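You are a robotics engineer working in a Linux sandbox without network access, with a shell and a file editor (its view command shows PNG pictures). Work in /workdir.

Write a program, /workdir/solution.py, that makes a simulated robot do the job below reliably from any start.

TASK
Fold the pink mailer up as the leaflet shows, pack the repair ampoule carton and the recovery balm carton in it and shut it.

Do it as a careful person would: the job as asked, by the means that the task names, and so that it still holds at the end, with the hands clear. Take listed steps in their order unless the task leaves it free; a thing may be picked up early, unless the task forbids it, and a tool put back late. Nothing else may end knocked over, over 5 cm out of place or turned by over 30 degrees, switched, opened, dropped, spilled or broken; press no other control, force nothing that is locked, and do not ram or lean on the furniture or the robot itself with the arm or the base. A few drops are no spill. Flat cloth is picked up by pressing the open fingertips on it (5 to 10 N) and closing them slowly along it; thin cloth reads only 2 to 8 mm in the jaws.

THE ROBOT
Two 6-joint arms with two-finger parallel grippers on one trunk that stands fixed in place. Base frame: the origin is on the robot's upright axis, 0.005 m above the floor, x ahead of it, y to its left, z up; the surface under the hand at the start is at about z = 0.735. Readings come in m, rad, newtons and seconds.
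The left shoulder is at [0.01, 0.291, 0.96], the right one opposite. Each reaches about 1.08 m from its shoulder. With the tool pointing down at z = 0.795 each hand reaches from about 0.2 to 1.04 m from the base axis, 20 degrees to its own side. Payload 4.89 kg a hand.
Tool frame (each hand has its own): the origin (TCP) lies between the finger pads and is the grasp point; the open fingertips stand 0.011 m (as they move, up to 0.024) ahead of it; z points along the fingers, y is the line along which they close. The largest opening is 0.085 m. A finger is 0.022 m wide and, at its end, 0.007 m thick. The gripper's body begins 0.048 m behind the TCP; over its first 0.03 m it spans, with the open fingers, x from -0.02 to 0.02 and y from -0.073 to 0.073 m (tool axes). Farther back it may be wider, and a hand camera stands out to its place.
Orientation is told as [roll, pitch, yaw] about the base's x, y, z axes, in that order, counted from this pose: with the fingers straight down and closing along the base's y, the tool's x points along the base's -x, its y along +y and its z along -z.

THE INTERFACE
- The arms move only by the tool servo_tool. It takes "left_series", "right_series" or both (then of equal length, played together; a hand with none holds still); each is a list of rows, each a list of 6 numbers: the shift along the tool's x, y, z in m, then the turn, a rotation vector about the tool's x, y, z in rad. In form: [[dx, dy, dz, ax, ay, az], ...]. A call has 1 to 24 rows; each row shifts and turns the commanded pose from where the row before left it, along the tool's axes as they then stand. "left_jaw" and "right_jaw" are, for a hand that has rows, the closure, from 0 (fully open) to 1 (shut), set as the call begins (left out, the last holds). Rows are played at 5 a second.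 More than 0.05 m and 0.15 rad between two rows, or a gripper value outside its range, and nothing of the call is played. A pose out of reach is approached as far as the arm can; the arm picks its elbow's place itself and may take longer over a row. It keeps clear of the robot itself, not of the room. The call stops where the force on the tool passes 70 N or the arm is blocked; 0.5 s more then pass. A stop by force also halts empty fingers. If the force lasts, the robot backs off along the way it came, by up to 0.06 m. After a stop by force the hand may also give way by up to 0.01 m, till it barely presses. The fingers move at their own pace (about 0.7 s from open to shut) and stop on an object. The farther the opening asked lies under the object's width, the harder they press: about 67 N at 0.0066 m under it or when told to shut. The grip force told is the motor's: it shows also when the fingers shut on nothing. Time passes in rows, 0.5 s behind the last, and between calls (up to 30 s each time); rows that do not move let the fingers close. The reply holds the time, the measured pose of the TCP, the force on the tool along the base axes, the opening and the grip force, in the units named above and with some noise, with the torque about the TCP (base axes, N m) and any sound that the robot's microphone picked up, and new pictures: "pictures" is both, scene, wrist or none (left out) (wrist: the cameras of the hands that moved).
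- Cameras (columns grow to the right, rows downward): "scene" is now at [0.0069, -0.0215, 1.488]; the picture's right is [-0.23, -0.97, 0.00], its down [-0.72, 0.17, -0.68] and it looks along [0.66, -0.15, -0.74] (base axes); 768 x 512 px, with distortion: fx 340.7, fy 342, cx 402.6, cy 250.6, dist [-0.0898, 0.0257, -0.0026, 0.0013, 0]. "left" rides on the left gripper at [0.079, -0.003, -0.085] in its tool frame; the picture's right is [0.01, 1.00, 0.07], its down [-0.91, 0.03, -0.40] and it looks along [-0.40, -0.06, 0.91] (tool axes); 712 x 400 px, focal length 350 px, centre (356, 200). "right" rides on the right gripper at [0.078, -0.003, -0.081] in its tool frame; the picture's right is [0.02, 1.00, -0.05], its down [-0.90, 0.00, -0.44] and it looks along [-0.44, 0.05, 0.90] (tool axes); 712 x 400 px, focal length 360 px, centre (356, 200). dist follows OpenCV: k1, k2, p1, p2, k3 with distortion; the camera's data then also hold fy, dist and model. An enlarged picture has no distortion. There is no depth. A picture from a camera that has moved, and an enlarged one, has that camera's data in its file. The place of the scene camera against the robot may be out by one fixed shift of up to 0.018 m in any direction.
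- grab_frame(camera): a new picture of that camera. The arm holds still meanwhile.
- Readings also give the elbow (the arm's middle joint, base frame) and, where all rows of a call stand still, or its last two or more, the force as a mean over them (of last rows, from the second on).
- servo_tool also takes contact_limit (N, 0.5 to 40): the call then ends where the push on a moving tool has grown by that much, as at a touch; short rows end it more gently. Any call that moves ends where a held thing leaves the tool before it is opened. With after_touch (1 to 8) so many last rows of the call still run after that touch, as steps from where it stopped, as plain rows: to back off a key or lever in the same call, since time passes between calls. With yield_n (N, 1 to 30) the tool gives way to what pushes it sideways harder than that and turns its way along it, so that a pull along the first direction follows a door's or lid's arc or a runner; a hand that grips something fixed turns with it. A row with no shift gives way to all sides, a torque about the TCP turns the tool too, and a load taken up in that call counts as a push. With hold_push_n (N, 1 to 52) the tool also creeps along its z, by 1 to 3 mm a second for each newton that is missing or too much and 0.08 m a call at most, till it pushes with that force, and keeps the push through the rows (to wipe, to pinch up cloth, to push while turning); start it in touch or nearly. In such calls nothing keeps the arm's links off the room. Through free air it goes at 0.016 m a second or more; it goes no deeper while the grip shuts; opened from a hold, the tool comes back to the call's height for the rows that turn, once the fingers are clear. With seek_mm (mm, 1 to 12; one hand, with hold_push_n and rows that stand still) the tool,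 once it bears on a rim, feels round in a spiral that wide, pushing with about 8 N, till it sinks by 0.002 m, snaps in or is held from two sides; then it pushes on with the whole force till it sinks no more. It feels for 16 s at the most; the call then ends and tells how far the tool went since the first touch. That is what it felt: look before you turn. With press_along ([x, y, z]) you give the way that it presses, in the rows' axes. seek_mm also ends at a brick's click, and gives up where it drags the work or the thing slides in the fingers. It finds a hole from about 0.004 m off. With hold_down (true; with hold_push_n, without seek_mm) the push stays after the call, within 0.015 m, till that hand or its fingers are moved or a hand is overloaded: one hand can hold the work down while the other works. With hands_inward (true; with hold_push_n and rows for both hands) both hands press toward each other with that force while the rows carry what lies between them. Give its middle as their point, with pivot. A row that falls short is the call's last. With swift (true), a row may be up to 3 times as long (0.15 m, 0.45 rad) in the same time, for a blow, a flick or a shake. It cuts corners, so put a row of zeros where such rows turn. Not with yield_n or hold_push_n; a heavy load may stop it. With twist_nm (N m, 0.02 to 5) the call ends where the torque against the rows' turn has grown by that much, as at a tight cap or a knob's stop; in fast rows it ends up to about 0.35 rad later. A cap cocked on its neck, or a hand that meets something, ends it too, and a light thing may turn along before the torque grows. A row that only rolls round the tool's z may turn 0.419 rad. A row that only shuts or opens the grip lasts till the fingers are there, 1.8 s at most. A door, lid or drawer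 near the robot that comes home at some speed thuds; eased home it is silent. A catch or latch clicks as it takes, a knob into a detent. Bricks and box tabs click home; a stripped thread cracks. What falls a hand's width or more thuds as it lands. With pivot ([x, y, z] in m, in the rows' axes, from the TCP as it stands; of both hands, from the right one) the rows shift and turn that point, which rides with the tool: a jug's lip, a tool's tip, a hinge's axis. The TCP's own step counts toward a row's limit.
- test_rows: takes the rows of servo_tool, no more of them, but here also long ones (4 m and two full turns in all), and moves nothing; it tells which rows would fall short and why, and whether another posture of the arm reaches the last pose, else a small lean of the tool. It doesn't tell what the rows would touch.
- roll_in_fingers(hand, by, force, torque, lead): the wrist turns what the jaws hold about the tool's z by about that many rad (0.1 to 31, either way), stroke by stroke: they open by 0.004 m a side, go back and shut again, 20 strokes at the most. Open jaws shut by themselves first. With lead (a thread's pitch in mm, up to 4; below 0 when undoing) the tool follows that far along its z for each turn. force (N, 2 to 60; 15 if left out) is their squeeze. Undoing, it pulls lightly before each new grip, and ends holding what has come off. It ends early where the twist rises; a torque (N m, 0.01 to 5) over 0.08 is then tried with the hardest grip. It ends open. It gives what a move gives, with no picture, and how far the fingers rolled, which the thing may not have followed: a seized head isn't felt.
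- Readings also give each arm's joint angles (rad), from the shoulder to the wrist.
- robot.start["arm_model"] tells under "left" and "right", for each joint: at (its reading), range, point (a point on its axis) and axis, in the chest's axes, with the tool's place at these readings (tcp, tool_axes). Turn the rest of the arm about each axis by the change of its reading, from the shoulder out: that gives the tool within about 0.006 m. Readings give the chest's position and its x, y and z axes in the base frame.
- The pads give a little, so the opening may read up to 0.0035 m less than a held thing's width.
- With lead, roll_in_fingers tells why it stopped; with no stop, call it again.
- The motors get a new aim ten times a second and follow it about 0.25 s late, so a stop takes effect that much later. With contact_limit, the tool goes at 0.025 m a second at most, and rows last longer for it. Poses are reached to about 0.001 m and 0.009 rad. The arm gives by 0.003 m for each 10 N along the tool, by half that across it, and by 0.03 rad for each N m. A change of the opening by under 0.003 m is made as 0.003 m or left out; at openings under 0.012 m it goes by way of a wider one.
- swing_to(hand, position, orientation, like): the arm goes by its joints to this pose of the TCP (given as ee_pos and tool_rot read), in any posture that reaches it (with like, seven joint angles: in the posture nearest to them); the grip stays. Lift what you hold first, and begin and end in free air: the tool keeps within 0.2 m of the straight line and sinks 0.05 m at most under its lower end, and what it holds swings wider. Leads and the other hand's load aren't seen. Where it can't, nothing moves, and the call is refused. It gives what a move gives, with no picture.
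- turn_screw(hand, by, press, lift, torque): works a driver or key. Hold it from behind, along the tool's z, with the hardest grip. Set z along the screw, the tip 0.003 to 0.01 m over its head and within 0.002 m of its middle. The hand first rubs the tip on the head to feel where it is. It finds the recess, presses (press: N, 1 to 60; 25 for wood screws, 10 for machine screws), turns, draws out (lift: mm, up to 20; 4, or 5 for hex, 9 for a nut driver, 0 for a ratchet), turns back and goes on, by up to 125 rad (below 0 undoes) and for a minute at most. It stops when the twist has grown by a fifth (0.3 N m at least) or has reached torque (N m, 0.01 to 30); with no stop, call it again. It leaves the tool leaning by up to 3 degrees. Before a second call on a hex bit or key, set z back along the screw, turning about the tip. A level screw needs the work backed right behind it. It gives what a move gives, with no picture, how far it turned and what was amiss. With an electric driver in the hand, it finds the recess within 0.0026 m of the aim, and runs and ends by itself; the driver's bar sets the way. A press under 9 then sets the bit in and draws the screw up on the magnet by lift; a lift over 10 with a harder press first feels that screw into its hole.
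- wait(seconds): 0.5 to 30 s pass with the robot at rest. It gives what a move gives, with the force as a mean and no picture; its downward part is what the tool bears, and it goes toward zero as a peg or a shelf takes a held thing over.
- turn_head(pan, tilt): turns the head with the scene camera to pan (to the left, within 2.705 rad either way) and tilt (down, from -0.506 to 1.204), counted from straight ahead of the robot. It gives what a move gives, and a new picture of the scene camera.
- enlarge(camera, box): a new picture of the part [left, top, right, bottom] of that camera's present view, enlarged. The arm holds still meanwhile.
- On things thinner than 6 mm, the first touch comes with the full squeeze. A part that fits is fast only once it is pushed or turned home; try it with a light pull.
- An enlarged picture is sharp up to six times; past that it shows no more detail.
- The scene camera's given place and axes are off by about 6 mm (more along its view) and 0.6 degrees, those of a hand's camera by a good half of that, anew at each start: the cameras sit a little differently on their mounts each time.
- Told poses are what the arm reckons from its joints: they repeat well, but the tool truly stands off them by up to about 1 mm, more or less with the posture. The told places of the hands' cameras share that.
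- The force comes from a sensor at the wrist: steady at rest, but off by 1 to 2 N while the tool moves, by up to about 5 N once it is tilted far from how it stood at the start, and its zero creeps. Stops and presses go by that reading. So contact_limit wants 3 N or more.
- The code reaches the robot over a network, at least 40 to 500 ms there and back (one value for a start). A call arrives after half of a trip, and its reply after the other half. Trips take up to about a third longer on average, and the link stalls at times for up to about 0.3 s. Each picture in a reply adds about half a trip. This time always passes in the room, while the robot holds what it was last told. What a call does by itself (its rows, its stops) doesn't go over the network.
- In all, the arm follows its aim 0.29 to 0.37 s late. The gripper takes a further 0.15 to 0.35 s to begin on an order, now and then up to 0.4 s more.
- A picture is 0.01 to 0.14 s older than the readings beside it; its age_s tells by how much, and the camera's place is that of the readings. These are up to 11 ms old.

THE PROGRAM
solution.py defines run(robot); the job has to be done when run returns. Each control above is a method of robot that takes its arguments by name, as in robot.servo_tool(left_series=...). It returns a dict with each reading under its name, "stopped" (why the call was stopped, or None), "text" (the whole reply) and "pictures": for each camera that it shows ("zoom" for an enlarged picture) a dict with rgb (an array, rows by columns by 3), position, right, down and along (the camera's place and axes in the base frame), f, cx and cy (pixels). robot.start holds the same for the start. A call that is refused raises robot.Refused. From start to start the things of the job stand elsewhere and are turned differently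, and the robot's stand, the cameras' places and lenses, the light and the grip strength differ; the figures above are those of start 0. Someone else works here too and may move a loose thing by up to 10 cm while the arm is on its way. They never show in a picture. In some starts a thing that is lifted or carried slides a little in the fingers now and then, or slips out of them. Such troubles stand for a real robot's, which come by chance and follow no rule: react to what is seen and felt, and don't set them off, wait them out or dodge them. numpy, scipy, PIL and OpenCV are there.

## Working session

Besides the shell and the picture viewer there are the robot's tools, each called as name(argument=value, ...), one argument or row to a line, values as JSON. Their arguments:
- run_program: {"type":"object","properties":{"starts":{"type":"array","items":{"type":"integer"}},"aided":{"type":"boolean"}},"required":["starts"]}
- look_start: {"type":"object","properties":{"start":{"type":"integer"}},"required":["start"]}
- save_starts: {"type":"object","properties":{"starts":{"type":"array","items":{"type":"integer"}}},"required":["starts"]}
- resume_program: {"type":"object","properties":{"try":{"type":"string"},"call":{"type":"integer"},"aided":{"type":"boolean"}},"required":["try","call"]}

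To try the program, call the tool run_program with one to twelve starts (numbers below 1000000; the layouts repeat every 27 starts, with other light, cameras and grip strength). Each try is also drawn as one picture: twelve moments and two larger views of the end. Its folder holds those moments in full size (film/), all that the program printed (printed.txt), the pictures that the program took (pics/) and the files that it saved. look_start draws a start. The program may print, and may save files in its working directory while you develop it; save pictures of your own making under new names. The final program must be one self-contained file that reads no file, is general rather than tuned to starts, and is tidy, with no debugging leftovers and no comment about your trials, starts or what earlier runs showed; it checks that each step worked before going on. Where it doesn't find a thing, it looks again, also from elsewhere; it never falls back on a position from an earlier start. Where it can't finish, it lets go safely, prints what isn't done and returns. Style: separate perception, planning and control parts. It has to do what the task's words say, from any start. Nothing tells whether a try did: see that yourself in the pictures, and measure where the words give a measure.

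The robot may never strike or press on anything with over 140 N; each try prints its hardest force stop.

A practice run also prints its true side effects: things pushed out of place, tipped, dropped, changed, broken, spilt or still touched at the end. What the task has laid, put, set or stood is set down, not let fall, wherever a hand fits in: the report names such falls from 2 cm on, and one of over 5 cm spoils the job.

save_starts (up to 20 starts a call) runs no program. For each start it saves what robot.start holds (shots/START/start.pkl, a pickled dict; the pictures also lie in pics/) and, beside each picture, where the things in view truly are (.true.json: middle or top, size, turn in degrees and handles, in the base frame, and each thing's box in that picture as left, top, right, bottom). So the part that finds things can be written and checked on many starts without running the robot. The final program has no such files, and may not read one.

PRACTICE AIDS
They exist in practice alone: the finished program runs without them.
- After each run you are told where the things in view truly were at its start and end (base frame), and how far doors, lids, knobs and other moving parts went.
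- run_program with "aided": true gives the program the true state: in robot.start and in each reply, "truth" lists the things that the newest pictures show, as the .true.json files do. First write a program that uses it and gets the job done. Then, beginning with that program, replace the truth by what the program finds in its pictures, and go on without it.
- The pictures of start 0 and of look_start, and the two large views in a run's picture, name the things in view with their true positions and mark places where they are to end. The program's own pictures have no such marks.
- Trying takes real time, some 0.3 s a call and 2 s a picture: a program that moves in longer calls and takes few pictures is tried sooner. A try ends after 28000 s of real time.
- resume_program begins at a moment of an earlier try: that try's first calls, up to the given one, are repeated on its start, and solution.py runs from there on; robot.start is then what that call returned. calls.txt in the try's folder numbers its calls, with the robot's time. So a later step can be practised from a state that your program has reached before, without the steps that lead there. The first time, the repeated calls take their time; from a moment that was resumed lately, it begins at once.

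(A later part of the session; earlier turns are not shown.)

```bash
cd /workdir/dev; cat src/d_control.py src/e_job.py
```

```text
# ============================================================================
# Control
# ============================================================================

TOOL_AT_ZERO = np.diag([-1.0, 1.0, -1.0])
MAX_ROWS = 24


class Arms:
    """Moves both hands through poses in the base frame and keeps the newest readings."""

    def __init__(self, robot):
        self.robot = robot
        self.reading = robot.start
        self.aim = {side: self.pose(side) for side in SIDES}
        self.clicks = 0

    def pose(self, side):
        pose = shift(*1000 * np.array(self.reading[HAND[side] + "_ee_pos"]))
        told = Rotation.from_euler("xyz", self.reading[HAND[side] + "_tool_rot"])
        pose[:3, :3] = told.as_matrix() @ TOOL_AT_ZERO
        return pose

    def force(self, side):
        return np.array(self.reading[HAND[side] + "_force"])

    def opening(self, side):
        return 1000 * self.reading[HAND[side] + "_width"]

    def squeeze(self, side):
        return self.reading[HAND[side] + "_grasp_force"]

    def move(self, paths, jaws=None, step=45.0, rest=0, carrying=False, **options):
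        """Play one pose or a list of poses per hand, at most step mm a row; jaws are openings in mm.

        Returns False if a touch that was asked for ended the move.
        """
        jaws = jaws or {}
        tracks = self._interpolate({**{side: self.aim[side] for side in jaws}, **paths}, step, rest)
        while len(next(iter(tracks.values()))) > 1:
            order = {HAND[side] + "_series": self._rows(track[:MAX_ROWS + 1]) for side, track in tracks.items()}
            order.update({HAND[side] + "_jaw": float(1 - gap / OPEN) for side, gap in jaws.items()})
            self.reading = self.robot.servo_tool(**order, **options)
            stop, text = self.reading["stopped"], self.reading["text"]
            self.clicks += "".join(re.findall("heard:.*", text)).count("click")
            if stop:
                row = int(re.search(r"row (\d+)", stop + " row 1").group(1))
                ahead = {**self.aim, **{side: track[min(row, len(track) - 1):] for side, track in tracks.items()}}
                self.aim = {side: self.pose(side) for side in SIDES}
                if "contact_limit" in options and "changed" in stop:
                    return False
                if carrying or "left the tool" not in stop:
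                    raise Failure("a move " + stop)
                # Card that springs away from the pads also counts as having left the tool.
                tracks = self._interpolate(ahead, step, rest)
                continue
            for side, track in tracks.items():
                tracks[side] = track = track[min(MAX_ROWS, len(track) - 1):]
                self.aim[side] = self.pose(side) if HAND[side] + " hand out of reach" in text else track[0]
            for side, track in tracks.items():
                if np.linalg.norm(track[0][:3, 3] - self.aim[side][:3, 3]) > 30:
                    raise Failure(f"the {HAND[side]} hand cannot reach its place")
                track[0] = self.aim[side]
        return True

    def _interpolate(self, paths, step, rest):
        paths = {side: [within_reach(side, pose) for pose in np.reshape(path, (-1, 4, 4))]
                 for side, path in paths.items()}
        tracks = {side: [self.aim[side]] for side in paths}
        for index in range(max(map(len, paths.values()))):
            legs, count = {}, 1
            for side, path in paths.items():
                leg = inverse(tracks[side][-1]) @ path[min(index, len(path) - 1)]
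                spin = Rotation.from_matrix(leg[:3, :3]).as_rotvec(degrees=True)
                legs[side] = tracks[side][-1], leg[:3, 3], spin
                size = max(np.linalg.norm(leg[:3, 3]) / step, np.linalg.norm(spin) / 8)
                count = max(count, int(np.ceil(size - 1e-6)))
            for side, (start, way, spin) in legs.items():
                tracks[side] += [start @ shift(*way * part) @ turn(spin, part)
                                 for part in np.arange(1, count + 1) / count]
        return {side: track + track[-1:] * rest for side, track in tracks.items()}

    @staticmethod
    def _rows(track):
        legs = [inverse(before) @ after for before, after in zip(track, track[1:])]
        return [np.r_[leg[:3, 3] / 1000, Rotation.from_matrix(leg[:3, :3]).as_rotvec()].round(7).tolist()
                for leg in legs]

    def set_jaws(self, jaws, rest=0):
        self.move({}, jaws, rest=rest)

    def grip_gently(self, side, width):
        """Close on a frail thing of known width, and farther only while the squeeze is too light."""
        for more in (5.5, 2.0, -2.9, -6.1, -9.3):
            self.set_jaws({side: width + more}, rest=2)
            if self.squeeze(side) > 6:
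                return True
        return False

    def lift(self, sides, height, **options):
        return self.move({side: shift(z=height) @ self.aim[side] for side in sides}, **options)

    def press_down(self, sides, force):
        """From 4 mm above a surface, press on it with that force and with none along it."""
        self.lift(sides, 0, rest=2)
        zero = {side: self.force(side) for side in sides}
        self.lift(sides, -6.5, step=2.5, rest=2)
        for _ in range(5):
            goals = {}
            for side in sides:
                felt = self.force(side) - zero[side]
                if abs(felt[2] - force) > 0.15 * force or np.hypot(*felt[:2]) > 1.5:
                    along = felt[:2] * force / max(felt[2], force / 4)
                    goals[side] = shift(*0.25 * along, 0.4 * (felt[2] - force)) @ self.aim[side]
            if not goals:
                return
            self.move(goals, step=3, rest=2)


class Job:
    """The leaflet's steps. Each checks its result and raises Failure if it has to be done again."""

    def __init__(self, robot):
        self.arms = Arms(robot)
        self.eyes = Eyes(robot)
        self.frame = None       # of the mailer
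        self.edge = None        # of the table
        self.swivel = 0         # by which the mailer is to be turned once it is held
        self.folds = {}         # the creases' angles, as last seen or as expected
        self.holder = None      # the hand that has the front wall
        self.locked = set()     # the sides whose tabs are in the floor
        self.way_back = {}      # for a hand with a carton, the path that puts it back
        self.berths = {}        # the side of the box in which each packed carton lies
        self.tuck = TUCK_FOLD   # how far the tuck flap is folded on its way in

    def steps(self):
        yield "find the mailer", self.survey
        yield "raise the back wall", self.raise_back_wall
        yield "raise the front wall", self.raise_front_wall
        for side in (RIGHT, LEFT):
            yield f"fold in the {HAND[side]} ears", partial(self.fold_ears, side)
        for side in SIDES:
            yield f"raise the {HAND[side]} outer wall", partial(self.raise_outer_wall, side)
        for side in SIDES:
            yield f"lock the {HAND[side]} inner wall", partial(self.lock_inner_wall, side)
        for name in CARTONS:
            yield f"pack the {name}", partial(self.pack, name)
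        yield "fold the tuck flap", self.fold_tuck
        for side in SIDES:
            yield f"fold the lid's {HAND[side]} wing", partial(self.fold_wing, side)
        yield "shut the lid", self.shut_lid

    # --- Moves and looks that all steps share

    def go(self, paths, jaws=None, **options):
        placed = {side: self.frame @ for_hand(side, np.array(path)) for side, path in paths.items()}
        return self.arms.move(placed, jaws, **options)

    def park(self, *sides):
        paths = {}
        for side in sides or SIDES:
            raised = for_hand(side, inverse(self.frame) @ self.arms.aim[side])
            raised[2, 3] = max(raised[2, 3], 140)
            paths[side] = [raised, PARKED]
        self.go(paths)

    def look(self, *creases):
        """Find the mailer again, and how far these creases are folded."""
        for margin in (50, 200):
            corners = apply(self.frame, np.vstack(faces(self.folds)))
            view = self.eyes.zoom(np.vstack([corners + margin * way for way in (U, -U, V, -V)]))
            fit = find_mailer(view, self.frame, self.folds, creases)
            if fit:
                self.frame, self.folds = fit.frame, fit.folds
                return
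        raise Failure("the mailer is not to be seen as expected")

    def expect(self, crease, least):
        if self.folds.get(crease, 0) < least:
            raise Failure(f"the {crease} crease stands at {self.folds.get(crease, 0):.0f} degrees")

    def pinch(self, side, name):
        self.arms.set_jaws({side: SHUT})
        if not 1.5 < self.arms.opening(side) < 6:
            raise Failure(f"the fingers missed the {name}")

    def hold(self, side):
        """Have this hand hold the front wall upright, taking it over from the other if need be."""
        if self.holder == side and self.arms.opening(side) > 1.5:
            return
        if self.holder and self.arms.opening(self.holder) < 1.5:
            raise Failure("the front wall slipped from the fingers")
        angle = 90 if self.holder or self.locked else min(self.folds.get("front", 0), FRONT_WALL_REST)
        near = on_front_wall(angle, 100)
        self.go({side: [shift(z=np.interp(angle, (0, 90), (90, 40))) @ near, near]}, {side: WALL_GAP})
        self.go({side: on_front_wall(angle)}, step=15)
        self.pinch(side, "front wall")
        self.let_go()
        self.holder = side
        if angle < 89 and not self.go({side: arc(on_front_wall, angle, 90, step=3)}, contact_limit=35):
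            raise Failure("the front wall does not come upright")
        self.folds["front"] = 90

    def let_go(self):
        side, self.holder = self.holder, None
        if side:
            self.arms.set_jaws({side: WALL_GAP})
            self.park(side)

    def carry(self, frame):
        """Slide the held mailer to another place."""
        self.arms.move({self.holder: frame @ inverse(self.frame) @ self.arms.aim[self.holder]}, step=10)
        self.frame = frame

    def withdraw(self):
        """Put back what is carried, let go of the mailer and take the hands away."""
        if self.holder and not self.locked:
            self.folds["front"] = FRONT_WALL_REST
        way_back, self.way_back, self.holder = self.way_back, {}, None
        for side, path in way_back.items():
            if self.arms.squeeze(side) > 5:
                self.arms.move({side: path[:-1]}, step=25)
                self.arms.move({side: path[-1]}, step=5, contact_limit=4)
        self.arms.set_jaws({side: min(OPEN, self.arms.opening(side) + 16) for side in SIDES})
        if self.frame is not None:
            self.park()

    # --- Finding things

    def survey(self):
        """Find the blank, feel the table's height, and line up all three cameras on the blank."""
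        for pan in (None, 0.0, 0.5, -0.5):
            if pan is not None:
                self.eyes.turn_head(pan, 0.8)
            self.frame = find_blank(self.eyes.grab("scene"))
            if self.frame is not None:
                break
        else:
            raise Failure("no pink blank is in sight")

        self.go(both([on_side_flap(120), on_side_flap(30)]), both(SHUT))
        for side in SIDES:
            if self.go({side: on_side_flap(-30)}, step=5, contact_limit=4):
                raise Failure("the table was not felt under the blank")
        self.frame[2, 3] = np.mean([apply(self.arms.pose(side), HEEL)[2] for side in SIDES]) - 2 * SKIN - 0.5
        self.arms.lift(SIDES, 80)

        views, facing = [], shift(*self.frame[:3, 3]) @ turn(Z, -90)
        for pose in (OVERVIEW, SIDE_VIEW, PARKED):
            self.arms.move({side: facing @ for_hand(side, pose) for side in SIDES}, both(OPEN))
            if pose is not PARKED:
                views += [self.eyes.grab(camera) for camera in HAND.values()]
        views.append(self.eyes.zoom(apply(self.frame, np.vstack(faces({})))))
        fit = fit_outline(views, self.frame, {}, calibrate=True)
        if fit.misfit > 0.8:
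            raise Failure("the cameras disagree about the blank")
        self.frame, self.eyes.mounts = fit.frame, fit.mounts
        self.edge = find_table_edge(views[2:4], self.frame)
        if self.edge is None:
            raise Failure("the table's front edge is not in sight")

    def spot_carton(self, name, views):
        """The carton as the nearest of these cameras sees it, or None."""
        sights = [(view, find_carton(view, self.frame @ shift(y=100), CARTONS[name])) for view in views]
        sights = [(np.linalg.norm(eye_in(view, carton.frame)), carton) for view, carton in sights if carton]
        return min(sights, key=lambda sight: sight[0])[1] if sights else None

    def hand_views(self):
        return [self.eyes.grab(camera) for camera in HAND.values()]

    # --- Walls

    def slide_to_edge(self):
        views = self.hand_views()
        cartons = [self.spot_carton(name, views) for name in CARTONS]
        goal, self.swivel = work_place(self.edge, [carton.frame[:3, 3] for carton in cartons if carton])
        for _ in range(4):
            way = inverse(self.frame) @ goal
            (along, across), yaw = way[:2, 3], heading(way[:, 0])
            if abs(along) < 15 and abs(across) < 4 and abs(yaw) < 1.5:
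                return
            farther = RIGHT if self.frame[0, 0] > 0 else LEFT
            notch = {farther: partial(in_notch, FRONT), -farther: partial(in_notch, BACK)}
            self.go({side: [notch[side](5, 60), notch[side](5, 15)] for side in SIDES}, both(SHUT))
            self.go({side: [notch[side](5, 0.3), notch[side](0.5, 0.3)] for side in SIDES}, step=3)
            drags = [self.frame @ shift(part * along, part * across) @ turn(Z, part * yaw) @ inverse(self.frame)
                     for part in sweep(0, 1, 0.15)]
            self.arms.move({side: np.array(drags) @ self.arms.aim[side] for side in SIDES}, step=10)
            self.arms.lift(SIDES, 30, step=15)
            self.frame = goal
            self.park()
            self.look()
        raise Failure("the blank does not stay at the table's edge")

    def raise_back_wall(self):
        """Tip the blank over the table's edge, reach under its lid and fold it up from there."""
        if self.folds.get("back", 0) < 45:
            self.slide_to_edge()
            lifter = self.nearer_hand()
            presser = -lifter
            beside = shift(67) @ under_tuck(7)
            self.go({presser: [on_overhang(110), on_overhang(30)],
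                     lifter: [shift(z=90) @ beside, shift(z=30) @ beside]}, both(SHUT))
            self.go({presser: [on_overhang(6), on_overhang(-10)], lifter: beside}, step=5)
            self.go({lifter: under_tuck(7)}, step=14)
            self.go({presser: on_overhang(5)}, step=3)
            self.go({presser: [on_overhang(30), on_floor(30)]})
< truncated lines 308-329 >
...f.frame[:3, 3])[1] > EDGE_DISTANCE + 8:
                self.slide_to_edge()
            self.go({presser: [shift(100, 0, 0) @ on_floor_from_side(110), on_floor_from_side(30)]}, {presser: SHUT})
            self.go({presser: on_floor_from_side(7)}, step=8)
            self.arms.press_down([presser], 38)
            self.go({lifter: [shift(0, -28, 100) @ below, shift(0, -28) @ below, below]}, {lifter: SHUT})
            self.go({lifter: [*arc(under_front_wall, start, 105, 40), shift(0, -50, 10) @ under_front_wall(40)]})
            self.go({presser: [on_floor_from_side(30), shift(100) @ on_floor_from_side(110)]})
            self.folds["front"] = 50
            self.park()
            self.look("front")
            self.expect("front", 35)
        self.hold(lifter)
        self.go({lifter: arc(on_front_wall, 90, 120, 90)})
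        self.carry(self.frame @ shift(y=12) @ turn(Z, self.swivel))
        self.swivel = 0
        self.look("front")
        self.expect("front", 70)

    def fold_ears(self, side):
        self.hold(-side)
        for ear in (partial(behind_ear, BACK, self.folds["back"]), partial(behind_ear, FRONT, 90)):
            self.go({side: [shift(40, 0, 70) @ ear(-25, 75), shift(z=35) @ ear(-25, 75), ear(-35)]}, {side: SHUT})
            self.go({side: [*arc(ear, -35, *[164, 165, 75] * 3, step=13), shift(70, 0, 15) @ ear(75)]})
        ears = [f"{HAND[side]} {end} ear" for end in ("front", "back")]
        self.folds.update(dict.fromkeys(ears, 82))
        self.park(side)
        self.look("back", *ears)
        for name in ears:
            self.expect(name, 40)

    def raise_outer_wall(self, side):
        """Tilt the mailer until the side flap leaves the table, shovel under it and lift it."""
        holder, name = -side, HAND[side] + " outer"
        self.hold(holder)
        held = for_hand(holder, inverse(self.frame) @ self.arms.aim[holder])
        foot, tilt = (92, 8.5) if self.folds.get(HAND[holder] + " outer", 0) > 20 else (222, 6)

        def tilted(angle):
            return turn(V, angle, (foot, 0, 0)) @ held

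        def leaning(angle):
            return turn(U, angle, (0, -HALF_DEPTH, SKIN)) @ held

        self.go({side: [scoop(250, 110), scoop(245, 40)]}, {side: OPEN})
        self.go({holder: arc(tilted, 0, tilt, step=1.5), side: scoop(235, 10)})
        self.go({side: scoop(203, 10)}, step=12)
        self.go({holder: arc(tilted, tilt, 0, step=1.5) + arc(leaning, 0, 25)})
        self.go({side: arc(under_side_flap, 5, 100)})
        self.go({side: [*arc(under_side_flap, 100, 30, step=10), shift(110) @ under_side_flap(30)]})
        self.go({holder: arc(leaning, 25, 0)})
        self.folds[name] = 40
        self.park(side)
        self.look(name, "back")
        self.expect(name, 12)

    def roll_inner_wall(self, side):
        if HAND[side] + " inner" in self.folds:
            start = round_rolled_wall(20)
            self.go({side: [shift(50, 0, 100) @ start, shift(45) @ start]}, {side: ROLL_GAP})
            path = [start, *arc(round_rolled_wall, 20, 90), astride_side_wall(ROLL_GAP, 54, 0)]
        else:
            lifting = partial(under_side_flap, radius=107, blade=UPPER_NAIL)
            start = lifting(7)
            self.go({side: [shift(45, 0, 100) @ start, shift(40) @ start, start, *arc(lifting, 7, 85, 62)]}, {side: SHUT})
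            self.arms.set_jaws({side: ROLL_GAP})
            path = arc(over_wall_top, -10, 110, step=10)
        self.go({side: [*path, shift(8) @ astride_side_wall(ROLL_GAP, 48, 0)]}, step=7)
        self.folds.update({HAND[side] + " top": 50, HAND[side] + " inner": 62})

    def seat_tabs(self, side):
        """Squeeze the walls together, no harder than needed, and drag the inner one down till it clicks."""
        for gap, height, lean in PINCHES:
            self.go({side: astride_side_wall(gap, height, lean)}, {side: gap}, step=4, rest=1)
        for tighter in (4.9, *[SHUT] * 8):
            gap = self.arms.opening(side)
            if gap < SQUEEZED or self.arms.clicks:
                break
            self.go({side: rocking(gap)}, {side: tighter})
        for _ in range(5):
            if self.arms.clicks or self.arms.force(side)[2] > 30:
                break
            self.arms.lift([side], -6, step=2, rest=1)
        self.go({side: astride_side_wall(gap, 16, 0)}, step=6)
        self.arms.set_jaws({side: 26})
        self.go({side: on_wall_top(95)})
        self.arms.set_jaws({side: SHUT})
        self.go({side: on_wall_top(68)})
        self.go({side: on_wall_top(42)}, step=2, contact_limit=15 if self.arms.clicks else 40)
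        self.go({side: on_wall_top(110)})

    def lock_inner_wall(self, side):
        """Roll the inner wall over the ears and press its tabs into the floor's slots."""
        other, outer = -side, HAND[side] + " outer"
        ears = partial(on_ears, self.folds[HAND[other] + " back ear"])
        if other in self.locked:
            self.hold(other)
        else:
            self.hold(side)
            back = np.clip(self.folds["back"], 35, 80)
            self.go({other: [ears(back, 150), ears(back, 74)]}, {other: EARS_GAP})
            self.go({other: [ears(back), *arc(ears, back, 90), shift(z=-3) @ ears(90)]}, step=3)
            self.let_go()

        self.arms.clicks = 0
        for _ in range(3):
            if not self.arms.clicks:
                self.roll_inner_wall(side)
                self.seat_tabs(side)
        if not self.holder:
            self.go({other: shift(0, -10, 60) @ ears(90)}, step=10)
        self.let_go()
        if self.arms.clicks:
            self.locked.add(side)
            parts = ("outer", "top", "inner", "front ear", "back ear")
            self.folds.update(dict.fromkeys(["front", "back", *(f"{HAND[side]} {part}" for part in parts)], 89))
        self.park()
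        self.look(outer)
        if self.folds[outer] < 75 or not self.arms.clicks:
            self.locked.discard(side)
            raise Failure("the tabs did not click into the floor")

    # --- Cartons

    def seek_carton(self, name):
        for lookout in LOOKOUTS:
            self.go(both(lookout), both(OPEN))
            carton = self.spot_carton(name, self.hand_views())
            if carton:
                return carton
        raise Failure(f"the {name} is not in sight")

    def is_packed(self, name):
        view = self.eyes.zoom(apply(self.frame, np.vstack(faces(self.folds))))
        return shows_inside(view, self.frame, CARTONS[name])

    def pick_up(self, name):
        carton = self.seek_carton(name)
        side = RIGHT if apply(inverse(self.frame), carton.frame[:3, 3])[0] > 0 else LEFT
        self.park(-side)
        for sighting in range(5):
            self.arms.move({side: carton.frame @ carton_view(side, carton)}, {side: OPEN})
            view = self.eyes.grab(HAND[side])
            before, carton = carton, find_carton(view, carton.frame, CARTONS[name], NEARBY)
            if not carton:
                raise Failure(f"the {name} is no longer where it was")
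            if coincide(carton, before):
                carton = measure_across(view, carton, CARTONS[name])
                grip = carton.frame @ carton_grip(side, carton)
                self.arms.move({side: shift(z=24) @ grip}, {side: carton.width + 24}, step=30)
                if sighting > 2 or has_stayed(carton, view, self.eyes.grab(HAND[side])):
                    break
        else:
            raise Failure(f"the {name} does not stay under the hand")
        if not self.arms.move({side: grip}, step=5, contact_limit=6):
            raise Failure(f"the fingers did not get round the {name}")
        if not self.arms.grip_gently(side, carton.width):
            raise Failure(f"the fingers closed beside the {name}")
        return side, carton

    def pack(self, name):
        """Lay the carton in crosswise, lining the box up by a light push on its lid."""
        if name in self.berths and self.is_packed(name):
            return
        hand, carton = self.pick_up(name)
        taken = [side for other, side in self.berths.items() if other != name]
        side = self.berths[name] = -taken[0] if taken else hand
        grip = carton_grip(hand, carton)

        def over_berth(push, height):
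            return self.frame @ berth(side, carton, push, height) @ grip

        beside = [self.frame @ shift(hand * 230, -25, height) @ grip for height in (12, 85)]
        route = [carton.frame @ grip, shift(z=12) @ carton.frame @ grip, *beside, over_berth(-25, 85), over_berth(-8, 74)]
        self.way_back = {hand: route[::-1]}
        self.arms.move({hand: route}, step=30, carrying=True)
        for push in (1, -1.5, 4, 8):
            self.arms.move({hand: [over_berth(4, 72), over_berth(push, 72)]}, step=5, carrying=True)
            snug = max(push, 3)
            lowering = [over_berth(push, 55), over_berth(snug, 40), over_berth(snug, 1)]
            self.arms.move({hand: lowering}, step=5, carrying=True, contact_limit=4)
            if self.arms.pose(hand)[2, 3] < over_berth(0, 18)[2, 3]:
                break
        else:
            raise Failure(f"the {name} did not go down to the box's floor")
        self.way_back = {}
        self.arms.set_jaws({hand: self.arms.opening(hand) + 6})
        self.arms.move({hand: [over_berth(snug, 25), over_berth(0, 80)]}, step=20)
        self.park()
        self.look()
        if not self.is_packed(name):
            raise Failure(f"the {name} is not to be seen in the box")

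    # --- Lid

    def fold_tuck(self):
        """One hand keeps the lid upright while the other folds its tuck flap."""
        side = self.nearer_hand()
        self.go({side: on_lid_side(85), -side: [shift(150, -20) @ on_tuck(-25), shift(110) @ on_tuck(-25)]},
                {side: WALL_GAP, -side: SHUT})
        self.go({side: on_lid_side()}, step=15)
        self.pinch(side, "lid")
        self.go({-side: [on_tuck(-25), *arc(on_tuck, -25, 105, 106, 35, step=12), shift(200, 0, 10) @ on_tuck(35)]})
        self.arms.set_jaws({side: WALL_GAP})
        self.go({side: on_lid_side(85)})
        self.folds["tuck"] = TUCK_REST
        self.park()
        self.look("tuck")
        self.expect("tuck", 30)

    def fold_wing(self, side):
        """Fold the wing flat onto the lid twice, so that it springs back no farther than square."""
        name, start = HAND[side] + " wing", behind_wing(-25)
        self.hold(-side)
        self.go({side: [shift(90, -40, 30) @ start, shift(70) @ start, start]}, {side: WING_GAP})
        for angle in (-25, 60):
            self.go({side: arc(behind_wing, angle, 140, step=12)})
            self.go({side: astride_lid(30)}, {side: 30}, step=8)
            self.go({side: astride_lid(WING_PINCH)}, {side: WING_PINCH}, step=5, rest=3)
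            self.arms.set_jaws({side: WING_GAP})
            self.go({side: arc(behind_wing, 135, 60, step=13)})
        self.go({side: shift(90, 0, 30) @ behind_wing(60)})
        self.folds[name] = 95
        self.park(side)
        self.look(name)
        self.expect(name, 65)

    def lead_tuck_in(self, side, lid):
        """Take the lid and its tuck flap between the fingers and turn them down as one."""
        def turned(start, end):
            return [astride_tuck(angle, angle, self.tuck) for angle in (start, *sweep(start, end, 3))]

        self.go({side: arc(partial(over_tuck, lid), 20, self.tuck - 4)})
        self.go({side: turned(lid, lid)}, {side: TUCK_PINCH})
        self.go({side: turned(lid, 45)})
        reached = 66 if self.go({side: turned(45, 66)}, contact_limit=8) else 52
        self.go({side: arc(partial(astride_tuck, reached), reached, 0, step=5)})
        if sticks_out(self.eyes.grab(HAND[side]), self.frame) or reached < TUCKED:
            self.tuck += 4
            self.release_lid(side)
            raise Failure("the tuck flap did not pass the front wall")

    def release_lid(self, side):
        self.arms.lift([side], 30, step=2)
        self.go({side: shift(z=140) @ astride_tuck(90), -side: [behind_box(15), shift(70) @ behind_box(15)]})
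        self.park()

    def press_lid(self, force):
        """Whether the lid goes all the way down under that force, with the other hand backing the box."""
        side, lid = self.nearer_hand(), self.folds["lid"]
        above = shift(z=25) @ over_tuck(lid, 20) if lid < TUCKED else astride_tuck(50)
        self.folds = with_lid_at(self.folds, 90)
        self.go({side: [shift(150, 0, 30) @ above, shift(z=20) @ above, above],
                 -side: [shift(130, 0, 60) @ behind_box(15), shift(70) @ behind_box(15), behind_box(12)]},
                {side: TUCK_GAP, -side: SHUT})
        self.go({-side: behind_box(-1.5)}, step=4)
        if lid < TUCKED:
            self.lead_tuck_in(side, lid)
        self.go({side: astride_tuck(66)}, {side: TUCK_PINCH}, step=7, rest=1)
        missed = self.go({side: arc(astride_tuck, 66, 111, step=3)}, contact_limit=force)
        short = self.arms.pose(side)[2, 3] - (self.frame @ astride_tuck(90))[2, 3]
        self.release_lid(side)
        if missed:
            raise Failure("the fingers missed the lid")
        self.look()
        return short < 4

    def settle_cartons(self):
        """Tip the box back between two fingers, so that the cartons slide out from under the tuck flap."""
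        self.go(both([shift(z=80) @ beside_box(25), beside_box(12)]), both(SHUT))
        self.go(both([beside_box(-3.5), *arc(partial(beside_box, -3.5), 0, 32, 0), beside_box(8)]), step=4)
        self.park()
        self.look()

    def look_at_lid(self):
        side = self.nearer_hand()
        self.go({side: LID_VIEW}, {side: OPEN})
        overlay = Overlay(self.eyes.grab(HAND[side]), self.frame)
        self.folds = overlay.best_lid(self.frame, self.folds)
        self.park(side)
        if overlay.agreement(self.frame, self.folds) < 0.8:
            raise Failure("the box is not to be seen from the side")

    def shut_lid(self):
        if self.holder:
            self.carry(clear_of_edge(self.frame, self.edge))
            self.let_go()
            self.look()
        self.look_at_lid()
        if not self.press_lid(10):
            self.settle_cartons()
            self.look_at_lid()
            self.press_lid(30)
        self.look_at_lid()
        self.expect("lid", 84)


def run(robot):
    job = Job(robot)
    steps = list(job.steps())
    for index, (name, step) in enumerate(steps):
        for attempt in range(4):
            try:
                if attempt and index:
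                    job.look("front", "back")
                step()
                break
            except (Failure, robot.Refused) as trouble:
                print(f"Trouble trying to {name}: {trouble}")
                with suppress(Failure, robot.Refused):
                    job.withdraw()
        else:
            print("Not done: " + "; ".join(name for name, _ in steps[index:]))
            return
    print("The mailer is folded, packed and shut.")
```

```bash
cd /workdir/dev; cat src/b_perception.py; cat mk.sh lg.sh sm.sh; ls; ls ..
```

```text
# ============================================================================
# Perception
# ============================================================================

class View:
    """A picture with its camera, in mm."""

    def __init__(self, picture, camera):
        self.camera = camera
        self.rgb = np.asarray(picture["rgb"], np.float32)
        self.told = shift(*1000 * np.array(picture["position"]))
        axes = np.column_stack([picture[axis] for axis in ("right", "down", "along")])
        self.told[:3, :3] = Rotation.from_matrix(axes).as_matrix()
        self.pose = self.told
        self.focal = np.array([picture["f"], picture.get("fy", picture["f"])])
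        self.centre = np.array([picture["cx"], picture["cy"]]) - 0.5
        self.lens = picture.get("dist", (0, 0, 0, 0, 0))

    def mount(self, error):
        """Correct the told pose by a shift and a turn in the camera's own axes."""
        self.pose = self.told @ shift(*error[:3]) @ turn(error[3:], 1)
        return self

    def project(self, points):
        local = apply(inverse(self.pose), points)
        x, y = np.moveaxis(local[..., :2] / np.maximum(local[..., 2:], 1), -1, 0)
        k1, k2, p1, p2, k3 = self.lens
        r2 = x * x + y * y
        gain = 1 + k1 * r2 + k2 * r2 ** 2 + k3 * r2 ** 3
        bent = (x * gain + 2 * p1 * x * y + p2 * (r2 + 2 * x * x),
                y * gain + p1 * (r2 + 2 * y * y) + 2 * p2 * x * y)
        return np.stack(bent, -1) * self.focal + self.centre

    def sample(self, points):
        """The colours at a grid of points; black outside the picture."""
        return cv2.remap(self.rgb, self.project(points).astype(np.float32), None, cv2.INTER_LINEAR)


def grid(frame, half_u, half_v, step):
    """Points on a frame's ground plane, in rows along u."""
    u, v = np.meshgrid(np.arange(-half_u, half_u + 1, step), np.arange(-half_v, half_v + 1, step))
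    return apply(frame, np.dstack([u, v, 0 * u]))


def table_white(view, frame):
    """The colour of the bare table round a frame, which shows the light's cast."""
    colours = view.sample(grid(frame @ shift(y=120), 450, 240, 10)).reshape(-1, 3)
    colours = colours[colours.min(1) > 70]
    if len(colours) < 20:
        return np.full(3, 200.0)
    ratio = colours[:, 0] / colours[:, 1]
    return np.median(colours[ratio < np.percentile(ratio, 20) + 0.06], axis=0)


def pinkness(view, frame):
    """Per pixel: about 0 on anything grey, 1 or more on the mailer."""
    white = table_white(view, frame)
    return (view.rgb[..., 0] - view.rgb[..., 1] * white[0] / white[1]) / 45


def fill(polygons, shape):
    mask = np.zeros(shape, np.uint8)
    for polygon in polygons:
        cv2.fillPoly(mask, [np.round(np.clip(polygon, -9999, 9999) * 16).astype(np.int32)], 1, shift=4)
    return mask


def pick(image, pixels):
    return cv2.remap(image, np.float32(pixels), None, cv2.INTER_LINEAR, borderMode=cv2.BORDER_REPLICATE)


def eye_in(view, frame):
    return apply(inverse(frame), view.pose[:3, 3])


class Overlay:
    """Compares the mailer's outline with the pink in a view, both thrown onto the table."""

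    STEP = 4.0

    def __init__(self, view, frame, half=560):
        self.view, self.frame, self.half = view, frame, half
        points = grid(frame, half, half, self.STEP)
        pink = np.float32(np.clip(pinkness(view, frame), 0, 1))
        hidden = view.sample(points).max(-1) < 45
        self.votes = np.float32(np.where(hidden, 0, 2 * pick(pink, view.project(points)) - 1))
        # A cut edge in front of other panels shows as a thin line without pink.
        self.scale = view.focal[0] / np.linalg.norm(eye_in(view, frame))
        seams = cv2.morphologyEx(pink, cv2.MORPH_BLACKHAT, np.ones((2 * int(3 * self.scale) + 1,) * 2))
        self.seams = np.maximum(seams - 0.15, 0)

    def shape(self, frame, folds):
        eye = eye_in(self.view, self.frame)
        outlines = [apply(inverse(self.frame) @ frame, face) for face in faces(folds, eye_in(self.view, frame))]
        thrown = [eye[:2] + (face - eye)[:, :2] * eye[2] / np.maximum(eye[2] - face[:, 2:], 20)
                  for face in outlines]
        return fill([(face + self.half) / self.STEP for face in thrown], self.votes.shape)

    def best_frame(self, frame, folds, yaws):
        found = []
        for yaw in yaws:
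            shape = self.shape(frame @ turn(Z, yaw), folds)
            left, top, width, height = cv2.boundingRect(shape)
            stamp = np.float32(shape[top:top + height, left:left + width])
            _, score, _, place = cv2.minMaxLoc(cv2.matchTemplate(self.votes, stamp, cv2.TM_CCORR))
            way = self.frame[:3, :2] @ (np.subtract(place, (left, top)) * self.STEP)
            found.append((score - 0.5 * abs(yaw), shift(*way) @ frame @ turn(Z, yaw)))
        return max(found, key=lambda item: item[0])[1]

    def match(self, frame, folds):
        edges = [np.int32(16 * self.view.project(apply(frame, face))) for face in faces(folds)]
        lines = cv2.polylines(np.zeros_like(self.seams), edges, True, 1, int(3 * self.scale + 1), shift=4)
        return (self.shape(frame, folds) * self.votes).sum() + 0.5 * (lines * self.seams).sum() / self.scale ** 2

    def best_fold(self, frame, folds, name):
        def score(angle):
            return self.match(frame, {**folds, name: angle}) - 0.3 * abs(angle - expected)

        expected = folds.get(name, 0)
        return max(np.arange(-9, np.clip(expected + 28, 76, 121), 3), key=score)

    def best_lid(self, frame, folds):
        states = [with_lid_at(folds, lid) for lid in range(0, 91, 2)]
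        return max(states, key=lambda state: self.match(frame, state) + state["lid"])

    def agreement(self, frame, folds):
        """The share of the outline's inside that is pink, of what can be seen of it."""
        votes = self.votes[self.shape(frame, folds) > 0]
        return (votes > 0).sum() / max((votes != 0).sum(), len(votes) / 2)


def edge_weights(spacing=5.0):
    """Matrices that make points along all panel edges, and their directions, from the corners."""
    corners = np.eye(sum(len(panel.outline) for panel in PANELS.values()))
    points, directions, first = [], [], 0
    for panel in PANELS.values():
        count = len(panel.outline)
        for here, there in zip(range(count), np.roll(range(count), -1)):
            length = np.linalg.norm(panel.outline[there] - panel.outline[here])
            along = (corners[first + there] - corners[first + here]) / length
            for distance in np.arange(3, length - 2, spacing):
                points.append(corners[first + here] + distance * along)
                directions.append(along)
        first += count
    return np.array(points), np.array(directions)


EDGE_POINTS, EDGE_DIRECTIONS = edge_weights()


def corners_in(view, frame, folds):
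    return apply(frame, np.vstack(faces(folds, eye_in(view, frame))))


def edge_marks(view, pink, frame, folds, reach):
    """Pair points of the expected outline with the nearest end of the pink, within reach mm."""
    scale = view.focal[0] / np.linalg.norm(eye_in(view, frame))
    corners = corners_in(view, frame, folds)
    pixels = view.project(EDGE_POINTS @ corners)
    normals = (view.project((EDGE_POINTS + EDGE_DIRECTIONS) @ corners) - pixels) @ [[0, 1], [-1, 0]]
    normals /= np.linalg.norm(normals, axis=1, keepdims=True) + 1e-9
    shape = fill([view.project(apply(frame, face)) for face in faces(folds, eye_in(view, frame))], pink.shape)
    aside = normals * max(4 * scale, 2)
    behind, ahead = pick(np.float32(shape), [pixels - aside, pixels + aside]).round()
    normals *= (behind - ahead)[:, None]
    offsets = np.linspace(-1.5, 1.5, 61) * max(reach * scale, 4)
    profiles = pick(np.clip(pink, 0, 1 if reach > 4 else 3), pixels[:, None] + offsets[:, None] * normals[:, None])
    drops = -ndimage.gaussian_filter1d(profiles, 4, order=1)[:, 10:-10] * 10
    peak = drops.argmax(1)
    good = (drops.max(1) > 0.25) & (peak > 0) & (peak < 40)
    found = pixels + offsets[10 + peak, None] * normals
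    return EDGE_POINTS[good], found[good], normals[good] / scale


MOUNT_SPREAD = {"scene": [10.0] * 3 + [0.6] * 3, "left": [3.0] * 3 + [0.35] * 3, "right": [3.0] * 3 + [0.35] * 3}

Fit = namedtuple("Fit", "frame folds mounts misfit")


def fit_outline(views, frame, folds, loose=(), calibrate=False):
    """Settle the mailer's place and its loose creases, or the cameras' mounts, on the seen edges."""
    cameras = sorted({view.camera for view in views}) if calibrate else []
    spread = np.concatenate([[50, 50, 20] + [3] * len(loose), *(MOUNT_SPREAD[name] for name in cameras)])
    pinks = [np.float32(pinkness(view, frame)) for view in views]

    def unpack(guess):
        guess = guess * spread
        mounts = dict(zip(cameras, guess[3 + len(loose):].reshape(-1, 6)))
        for view in views if calibrate else ():
            view.mount(mounts[view.camera])
        bent = {name: folds.get(name, 0) + more for name, more in zip(loose, guess[3:])}
        return frame @ shift(*guess[:2]) @ turn(Z, guess[2]), {**folds, **bent}, mounts

    def gaps(guess):
        place, angles, _ = unpack(guess)
        return np.concatenate([((view.project(weights @ corners_in(view, place, angles)) - found) * normals).sum(1)
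                               for view, (weights, found, normals) in zip(views, marks)])

    def residuals(guess):
        gap = gaps(guess)
        return np.r_[gap / np.hypot(1, 3 * gap / reach), guess]

    guess = np.zeros(len(spread))
    for reach in (24, 16, 10, 6, 4) if calibrate else (12, 7, 4):
        place, angles, _ = unpack(guess)
        marks = [edge_marks(view, pink, place, angles, reach) for view, pink in zip(views, pinks)]
        guess = least_squares(residuals, guess, max_nfev=15, ftol=1e-4).x
    left = np.abs(gaps(guess))
    return Fit(*unpack(guess), np.median(left) if len(left) > 30 * len(views) else np.inf)


def find_blank(view):
    """The rough place of the flat blank anywhere in front of the robot, or None."""
    ahead = shift(750, 0, 738) @ turn(Z, -90)
    overlay = Overlay(view, ahead, half=720)
    frame = overlay.best_frame(ahead, {}, range(-90, 91, 3))
    return frame if overlay.agreement(frame, {}) > 0.8 else None


def find_mailer(view, frame, folds, creases):
    """The fit of the partly folded mailer near its last place, with these creases sought anew; or None."""
    overlay = Overlay(view, frame)
    states = [with_lid_at(folds, lid) for lid in (5, 35, 70, 90)] if folds.get("lid", 0) > 15 else [dict(folds)]
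    frame, folds = max(((overlay.best_frame(frame, state, range(-40, 41, 4)), state) for state in states),
                       key=lambda found: overlay.match(*found))
    for yaws in (range(-4, 5, 2), None):
        for name in creases:
            folds[name] = overlay.best_fold(frame, folds, name)
        frame = overlay.best_frame(frame, folds, yaws) if yaws else frame
    springy = [name for name in ("left outer", "right outer", "back") if 15 < folds.get(name, 0) < 80]
    if folds.get("back", 0) > 15:
        springy += ["lid", "tuck", "left wing", "right wing"]
    fit = fit_outline([view], frame, folds, sorted({*creases, *springy}))
    return fit if fit.misfit < 1.5 and overlay.agreement(fit.frame, fit.folds) > 0.6 else None


def find_table_edge(views, frame):
    """The frame on the table's front edge nearest to frame, its v into the table; or None."""
    depth, found = 280, []
    for yaw in np.arange(-125, -55, 0.5):
        across = shift(*frame[:3, 3]) @ turn(Z, yaw) @ shift(y=-depth / 2)
        points = grid(across, 300, depth / 2, 1)[:, ::10]
        light = np.hstack([view.sample(points).mean(-1) for view in views])
        rises = np.clip(light[2:] - light[:-2], 0, 60) * (np.roll(light, 4, axis=0)[1:-1] > 0)
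        strength = rises.mean(1)
        found.append((strength.max(), across @ shift(y=strength.argmax() + 1 - depth / 2)))
    strength, edge = max(found, key=lambda item: item[0])
    return edge if strength > 8 else None


def purple(red, green, blue):
    return np.minimum(red, blue) - green - 1.5 * np.maximum(red - blue, 0)


def light_green(red, green, blue):
    return green - np.maximum(red, blue)


CARTONS = {"repair ampoule carton": purple, "recovery balm carton": light_green}
CARTON_HEIGHT = 19.0
NEARBY, WHOLE_TABLE = (170, 170), (700, 450)

Carton = namedtuple("Carton", "frame width length")


def tint_at(view, frame, points, colour):
    return colour(*np.moveaxis(view.sample(points) / table_white(view, frame), -1, 0))


def find_carton(view, frame, colour, half=WHOLE_TABLE):
    """The largest patch of a carton's colour round a frame, as a box with its length along v; or None."""
    step = 0.5 if half == NEARBY else 2.0
    points = grid(frame @ shift(z=CARTON_HEIGHT), *half, step)
    tint = cv2.GaussianBlur(tint_at(view, frame, points, colour), (0, 0), 1 / step)
    broad = cv2.blur(np.clip(tint, -0.05, 0.2), (int(30 / step),) * 2)
    if broad.max() < 0.03:
        return None
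    mask = np.uint8(tint > 0.55 * broad.max())
    mask = cv2.morphologyEx(mask, cv2.MORPH_OPEN, np.ones((int(3 / step),) * 2))
    bridge = cv2.getStructuringElement(cv2.MORPH_ELLIPSE, (int(16 / step) + 1,) * 2)
    labels = ndimage.label(cv2.dilate(mask, bridge))[0]
    patch = points[(labels == labels.flat[broad.argmax()]) & (mask > 0)]
    if len(patch) * step ** 2 < 500:
        return None
    _, sides, yaw = cv2.minAreaRect(np.float32(patch[:, :2]))
    yaw = wrap(yaw + 90 * (sides[0] > sides[1]) + 90, 180) - 90
    below = shift(*view.pose[:2, 3], frame[2, 3]) @ turn(Z, yaw)
    local = apply(inverse(below), patch)[:, :2]
    low, high = local.min(0), local.max(0)
    # A side that faces the camera is seen down to its foot on the table.
    foot = 1 / (1 - CARTON_HEIGHT / eye_in(view, frame)[2])
    low, high = np.where(low > 0, low * foot, low), np.where(high < 0, high * foot, high)
    width, length = high - low
    if not (14 < width < 62 and 55 < length < 120):
        return None
    return Carton(below @ shift(*(low + high) / 2), width, length)


def measure_across(view, carton, colour):
    """The carton with its sides put where its colour ends most sharply, as seen from right above."""
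    step, half = 0.2, carton.width / 2 + 6
    points = grid(carton.frame @ shift(z=CARTON_HEIGHT), half, 0.35 * carton.length, step)
    rise = ndimage.gaussian_filter1d(tint_at(view, carton.frame, points, colour).mean(0), 4, order=1)
    left, right = step * rise.argmax() - half, step * rise.argmin() - half
    return Carton(carton.frame @ shift((left + right) / 2), right - left, carton.length)


def coincide(carton, other):
    first, second = (apply(sight.frame, [-30 * V, 30 * V]) for sight in (carton, other))
    return np.abs(first - second).max() < 12


def has_stayed(carton, before, now, reach=25):
    """Whether two views show the print on the carton's near half in one place; glare may hide the rest."""
    def pattern(view, margin):
        near = carton.frame @ shift(0, -carton.length / 4, CARTON_HEIGHT)
        light = view.sample(grid(near, carton.width // 2 + 5 + margin, carton.length // 4 + margin, 1)).mean(-1)
        return cv2.blur(light, (3, 3)) - cv2.blur(light, (9, 9))

    scores = cv2.matchTemplate(pattern(now, reach), pattern(before, 0), cv2.TM_CCOEFF_NORMED)
    _, likeness, _, (across, along) = cv2.minMaxLoc(scores)
    return likeness > 0.3 and abs(across - reach) <= 4 and abs(along - reach) <= 8


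def shows_inside(view, frame, colour):
    """Whether a carton's colour is seen on the box's floor."""
    points = grid(frame @ shift(z=CARTON_HEIGHT), 80, 50, 2)
    return (cv2.blur(tint_at(view, frame, points, colour), (3, 3)) > 0.03).sum() > 100


def sticks_out(view, frame):
    """Whether, seen from above, the tuck flap shows in front of the box."""
    pixels = view.project(grid(frame @ shift(0, -72, 85), 50, 4, 2))
    return (pick(np.float32(pinkness(view, frame)), pixels) > 0.5).mean() > 0.25


class Eyes:
    """Takes pictures and applies what is known of the cameras' mounts."""

    def __init__(self, robot):
        self.robot = robot
        self.mounts = {name: np.zeros(6) for name in MOUNT_SPREAD}
        self.scene = View(robot.start["pictures"]["scene"], "scene")

    def grab(self, camera):
        picture = self.robot.grab_frame(camera=camera)["pictures"][camera]
        return View(picture, camera).mount(self.mounts[camera])

    def turn_head(self, pan, tilt):
        self.scene = View(self.robot.turn_head(pan=pan, tilt=tilt)["pictures"]["scene"], "scene")

    def zoom(self, points):
        """An enlarged picture of the scene camera that takes in these points."""
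        pixels = self.scene.mount(self.mounts["scene"]).project(points)
        whole = np.array(self.scene.rgb.shape[1::-1])
        half = whole / 2 * np.clip(((np.ptp(pixels, axis=0) + 24) / whole).max(), 1 / 6, 0.9)
        middle = np.clip((pixels.min(0) + pixels.max(0)) / 2, half, whole - half)
        box = [int(edge) for edge in (*middle - half, *middle + half)]
        picture = self.robot.enlarge(camera="scene", box=box)["pictures"]["zoom"]
        return View(picture, "scene").mount(self.mounts["scene"])


#!/bin/bash
# mk.sh [max troubles] [try:call,try:call..] [rows per call after replay] [stop at call] : logging build;  mk.sh final : clean build
cd /workdir/dev
if [ "$1" = final ]; then cat src/*.py > ../solution.py
else { cat src/*.py dv2.py; echo "MAX_TROUBLES = ${1:-1}"; echo "RESUME = '$2'"; echo "SLOW, STOP = ${3:-24}, ${4:-99999}"; cat tape.py; } > ../solution.py; fi
python3 -m py_compile ../solution.py
#!/bin/bash
# lg.sh run_startS from [to]
d=/workdir/runs/$1; [ -d $d ] || d=$(ls -d $d* | head -1)
awk -v a=${2:-0} -v b=${3:-9999} '$1>=a && $1<=b' $d/log.txt | grep -v -E "press_down:(2|4) " | cut -c1-150
#!/bin/bash
for r in /workdir/runs/$1*; do echo == $r; grep -E "LOOK|TROUB|!" $r/log.txt | grep -v -E "survey:13|pack:.*changed" | cut -c1-150; done
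ct.py
cw.py
dry.py
dry2.py
dv.py
dv2.py
e1.py
e2.py
e3.py
e4.py
e5.py
e6.py
edges.pkl
f1.py
f2.py
f3.py
gr.py
ik.py
ld.py
lg.sh
lib.py
lk.py
mk.sh
mont.py
old
r.py
rect.py
rp.py
s1.py
sm.sh
src
st.py
t.py
tape.py
top.py
tp.py
__pycache__
dev
pics
runs
shots
solution.py
start0
```

```bash
cd /workdir/dev; grep -n "def raise_back_wall" -A45 src/e_job.py; cat dv2.py | head -120
```

```text
176:    def raise_back_wall(self):
177-        """Tip the blank over the table's edge, reach under its lid and fold it up from there."""
178-        if self.folds.get("back", 0) < 45:
179-            self.slide_to_edge()
180-            lifter = self.nearer_hand()
181-            presser = -lifter
182-            beside = shift(67) @ under_tuck(7)
183-            self.go({presser: [on_overhang(110), on_overhang(30)],
184-                     lifter: [shift(z=90) @ beside, shift(z=30) @ beside]}, both(SHUT))
185-            self.go({presser: [on_overhang(6), on_overhang(-10)], lifter: beside}, step=5)
186-            self.go({lifter: under_tuck(7)}, step=14)
187-            self.go({presser: on_overhang(5)}, step=3)
188-            self.go({presser: [on_overhang(30), on_floor(30)]})
189-            self.go({presser: on_floor(7)}, step=8)
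190-            self.arms.press_down([presser], 28)
191-            self.frame = self.frame @ shift(y=-3)
192-            self.go({lifter: arc(under_tuck, 7, 138, 66, 138, 66, 138, 60)})
193-            self.go({lifter: [shift(72) @ under_tuck(60), shift(190) @ under_tuck(60)],
194-                     presser: [on_floor(15), shift(0, -30) @ on_floor(40)]})
195-            self.folds["back"] = 65
196-            self.park()
197-            self.look("back")
198-        self.expect("back", 45)
199-
200-    def nearer_hand(self):
201-        return min(SIDES, key=lambda side: stretch(side, self.frame @ for_hand(side, under_tuck(7))))
202-
203-    def raise_front_wall(self):
204-        """Push the overhanging wall up from below, then take hold of it and fold it past upright."""
205-        presser = self.nearer_hand()
206-        lifter = -presser
207-        if self.folds.get("front", 0) < 35:
208-            start = 8 if self.folds.get("front", 0) > 20 else -24
209-            below = under_front_wall(start)
210-            if start < 0 and apply(inverse(self.edge), self.frame[:3, 3])[1] > EDGE_DISTANCE + 8:
211-                self.slide_to_edge()
212-            self.go({presser: [shift(100, 0, 0) @ on_floor_from_side(110), on_floor_from_side(30)]}, {presser: SHUT})
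213-            self.go({presser: on_floor_from_side(7)}, step=8)
214-            self.arms.press_down([presser], 38)
215-            self.go({lifter: [shift(0, -28, 100) @ below, shift(0, -28) @ below, below]}, {lifter: SHUT})
216-            self.go({lifter: [*arc(under_front_wall, start, 105, 40), shift(0, -50, 10) @ under_front_wall(40)]})
217-            self.go({presser: [on_floor_from_side(30), shift(100) @ on_floor_from_side(110)]})
218-            self.folds["front"] = 50
219-            self.park()
220-            self.look("front")
221-            self.expect("front", 35)


# ---- dev logging (truth is only printed, never used)
np.set_printoptions(suppress=True, linewidth=200, precision=1)
import inspect as _ins, time as _time
_SHORT = lambda n: ''.join(w[0] for w in n.split()[2:]).upper() if n.split()[-1] != 'wing' else n.split()[2][0].upper()+'Wg'
class _Spy:
    def __init__(s, robot):
        s.r = robot; s.start = robot.start; s.Refused = robot.Refused; s.old = {}; s.note(robot.start); s.f = open('log.txt', 'w'); s.job = None
    def note(s, r): s.seen = {t['name']: t for t in r.get('truth') or []}
    def log(s, *a): print(s.r.count, *a, file=s.f, flush=True)
    def true_frame(s):
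        d = s.seen; t = d['pink mailer']; c = np.array(t['centre'])*1000; M = shift(*c)@turn(Z, t['yaw'])
        L = {'front wall': (0,-54), 'back wall': (0,54), 'left outer wall': (-90.7,0), 'right outer wall': (90.7,0)}
        for k, g in (('left', -1), ('right', 1)):
            if abs(d.get(f'pink mailer {k} outer wall', {}).get('now', 9)) < 1: L[k+' wall top'] = (g*153.7, 0); L[k+' inner wall'] = (g*160.7, 0)
        A = [(0,0)]; B = [c[:2]]
        for n, p in L.items():
            if 'pink mailer '+n in d: A.append(p); B.append(np.array(d['pink mailer '+n]['pivot'][:2])*1000)
        A = np.array(A)@[1,1j]; B = np.array(B)@[1,1j]
        if len(A) > 3:
            w = ((B-B.mean())*(A-A.mean()).conj()).sum(); w /= abs(w); o = B.mean()-w*A.mean()
            M = shift(o.real, o.imag, c[2]) @ turn(Z, np.degrees(np.angle(w)))
        return M
    def state(s):
        A = {_SHORT(n): t['now'] for n, t in sorted(s.seen.items()) if 'now' in t and 'mailer' in n}
        ch = {n: v for n, v in A.items() if abs(v-s.old.get(n, 0)) > 2.5}; s.old.update(ch); o = ' '.join(f"{n}={v:.0f}" for n, v in ch.items())
        if 'pink mailer' in s.seen and s.job and s.job.frame is not None:
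            D = inverse(s.job.frame)@s.true_frame(); o += f" @{D[0,3]:.0f},{D[1,3]:.0f},{D[2,3]-2:.0f} y{heading(D[:,0]):.1f}".replace('-0,','0,').replace('-0 ','0 ')
            if s.seen['pink mailer']['tilt']: o += f" t{s.seen['pink mailer']['tilt']}"
        return o
    def __getattr__(s, name):
        def call(**kw):
            r = getattr(s.r, name)(**kw); s.note(r)
            if name == 'servo_tool':
                fr = next((f for f in _ins.stack(0)[1:] if f.function not in ('move','go','lift','set_jaws')))
                odd = [l for l in r['text'].split('\n') if not l.startswith(('time_s','left_','right_','chest','head pan','stopped','stops so')) and 'joints allow' not in l]
                if r['stopped']: odd.insert(0, 'STOP ' + r['stopped'][11:70])
                odd = ' | '.join(odd).replace(', approached as far as the arm can','').replace(' (1 is at the shoulder)','')
                R = s.job.frame[:3,:3].T if s.job.frame is not None else np.eye(3)
                s.log(f'{fr.function[-12:]}:{fr.lineno-fr.frame.f_code.co_firstlineno}', *[f"{h[0]}{','.join(str(int(round(x))) for x in R@r[h+'_force'])} w{1000*r[h+'_width']:.0f}" for h in ('left','right') if h+'_series' in kw or np.linalg.norm(r[h+'_force']) > 6], s.state(), '!'+odd[:170] if odd else '')
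                if 'reach' in odd: print(s.r.count, fr.function, odd[:150])
            return r
        return call
_look = Job.look
def _look2(self, *c):
    spy = self.arms.robot; before = spy.__dict__.get('lastfolds', {})
    try: _look(self, *c)
    finally: spy.log('LOOK', ' '.join(f"{k.replace('left ','l').replace('right ','r').replace(' ','')}:{v:.0f}" for k, v in self.folds.items() if k in c or abs(v-before.get(k,0)) > 3), spy.state()); spy.lastfolds = dict(self.folds)
Job.look = _look2
_init = Job.__init__
def _init2(self, robot): _init(self, robot); robot.job = self
Job.__init__ = _init2
_withdraw = Job.withdraw
def _withdraw2(self):
    spy = self.arms.robot; spy.log('TROUBLE', _sys.exc_info()[1]); spy.troubles = spy.__dict__.get('troubles', 0)+1; print('at call', spy.r.count)
    if spy.troubles > MAX_TROUBLES: raise KeyboardInterrupt
    _withdraw(self)
Job.withdraw = _withdraw2
_run0 = run
def run(robot):
    with suppress(KeyboardInterrupt): _run0(_Spy(robot))
_fm = find_mailer
def find_mailer(view, frame, folds, creases):
    with open('looks.pkl', 'ab') as f: _pk.dump((dict(vars(view), rgb=view.rgb.astype('u1')), frame, dict(folds), creases), f)
    return _fm(view, frame, folds, creases)
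_lal = Job.look_at_lid
def _lal2(self):
    _lal(self); self.arms.robot.log('LOOK LID', self.folds['lid'], 'true', self.arms.robot.seen.get('pink mailer lid', {}).get('now'))
Job.look_at_lid = _lal2
```

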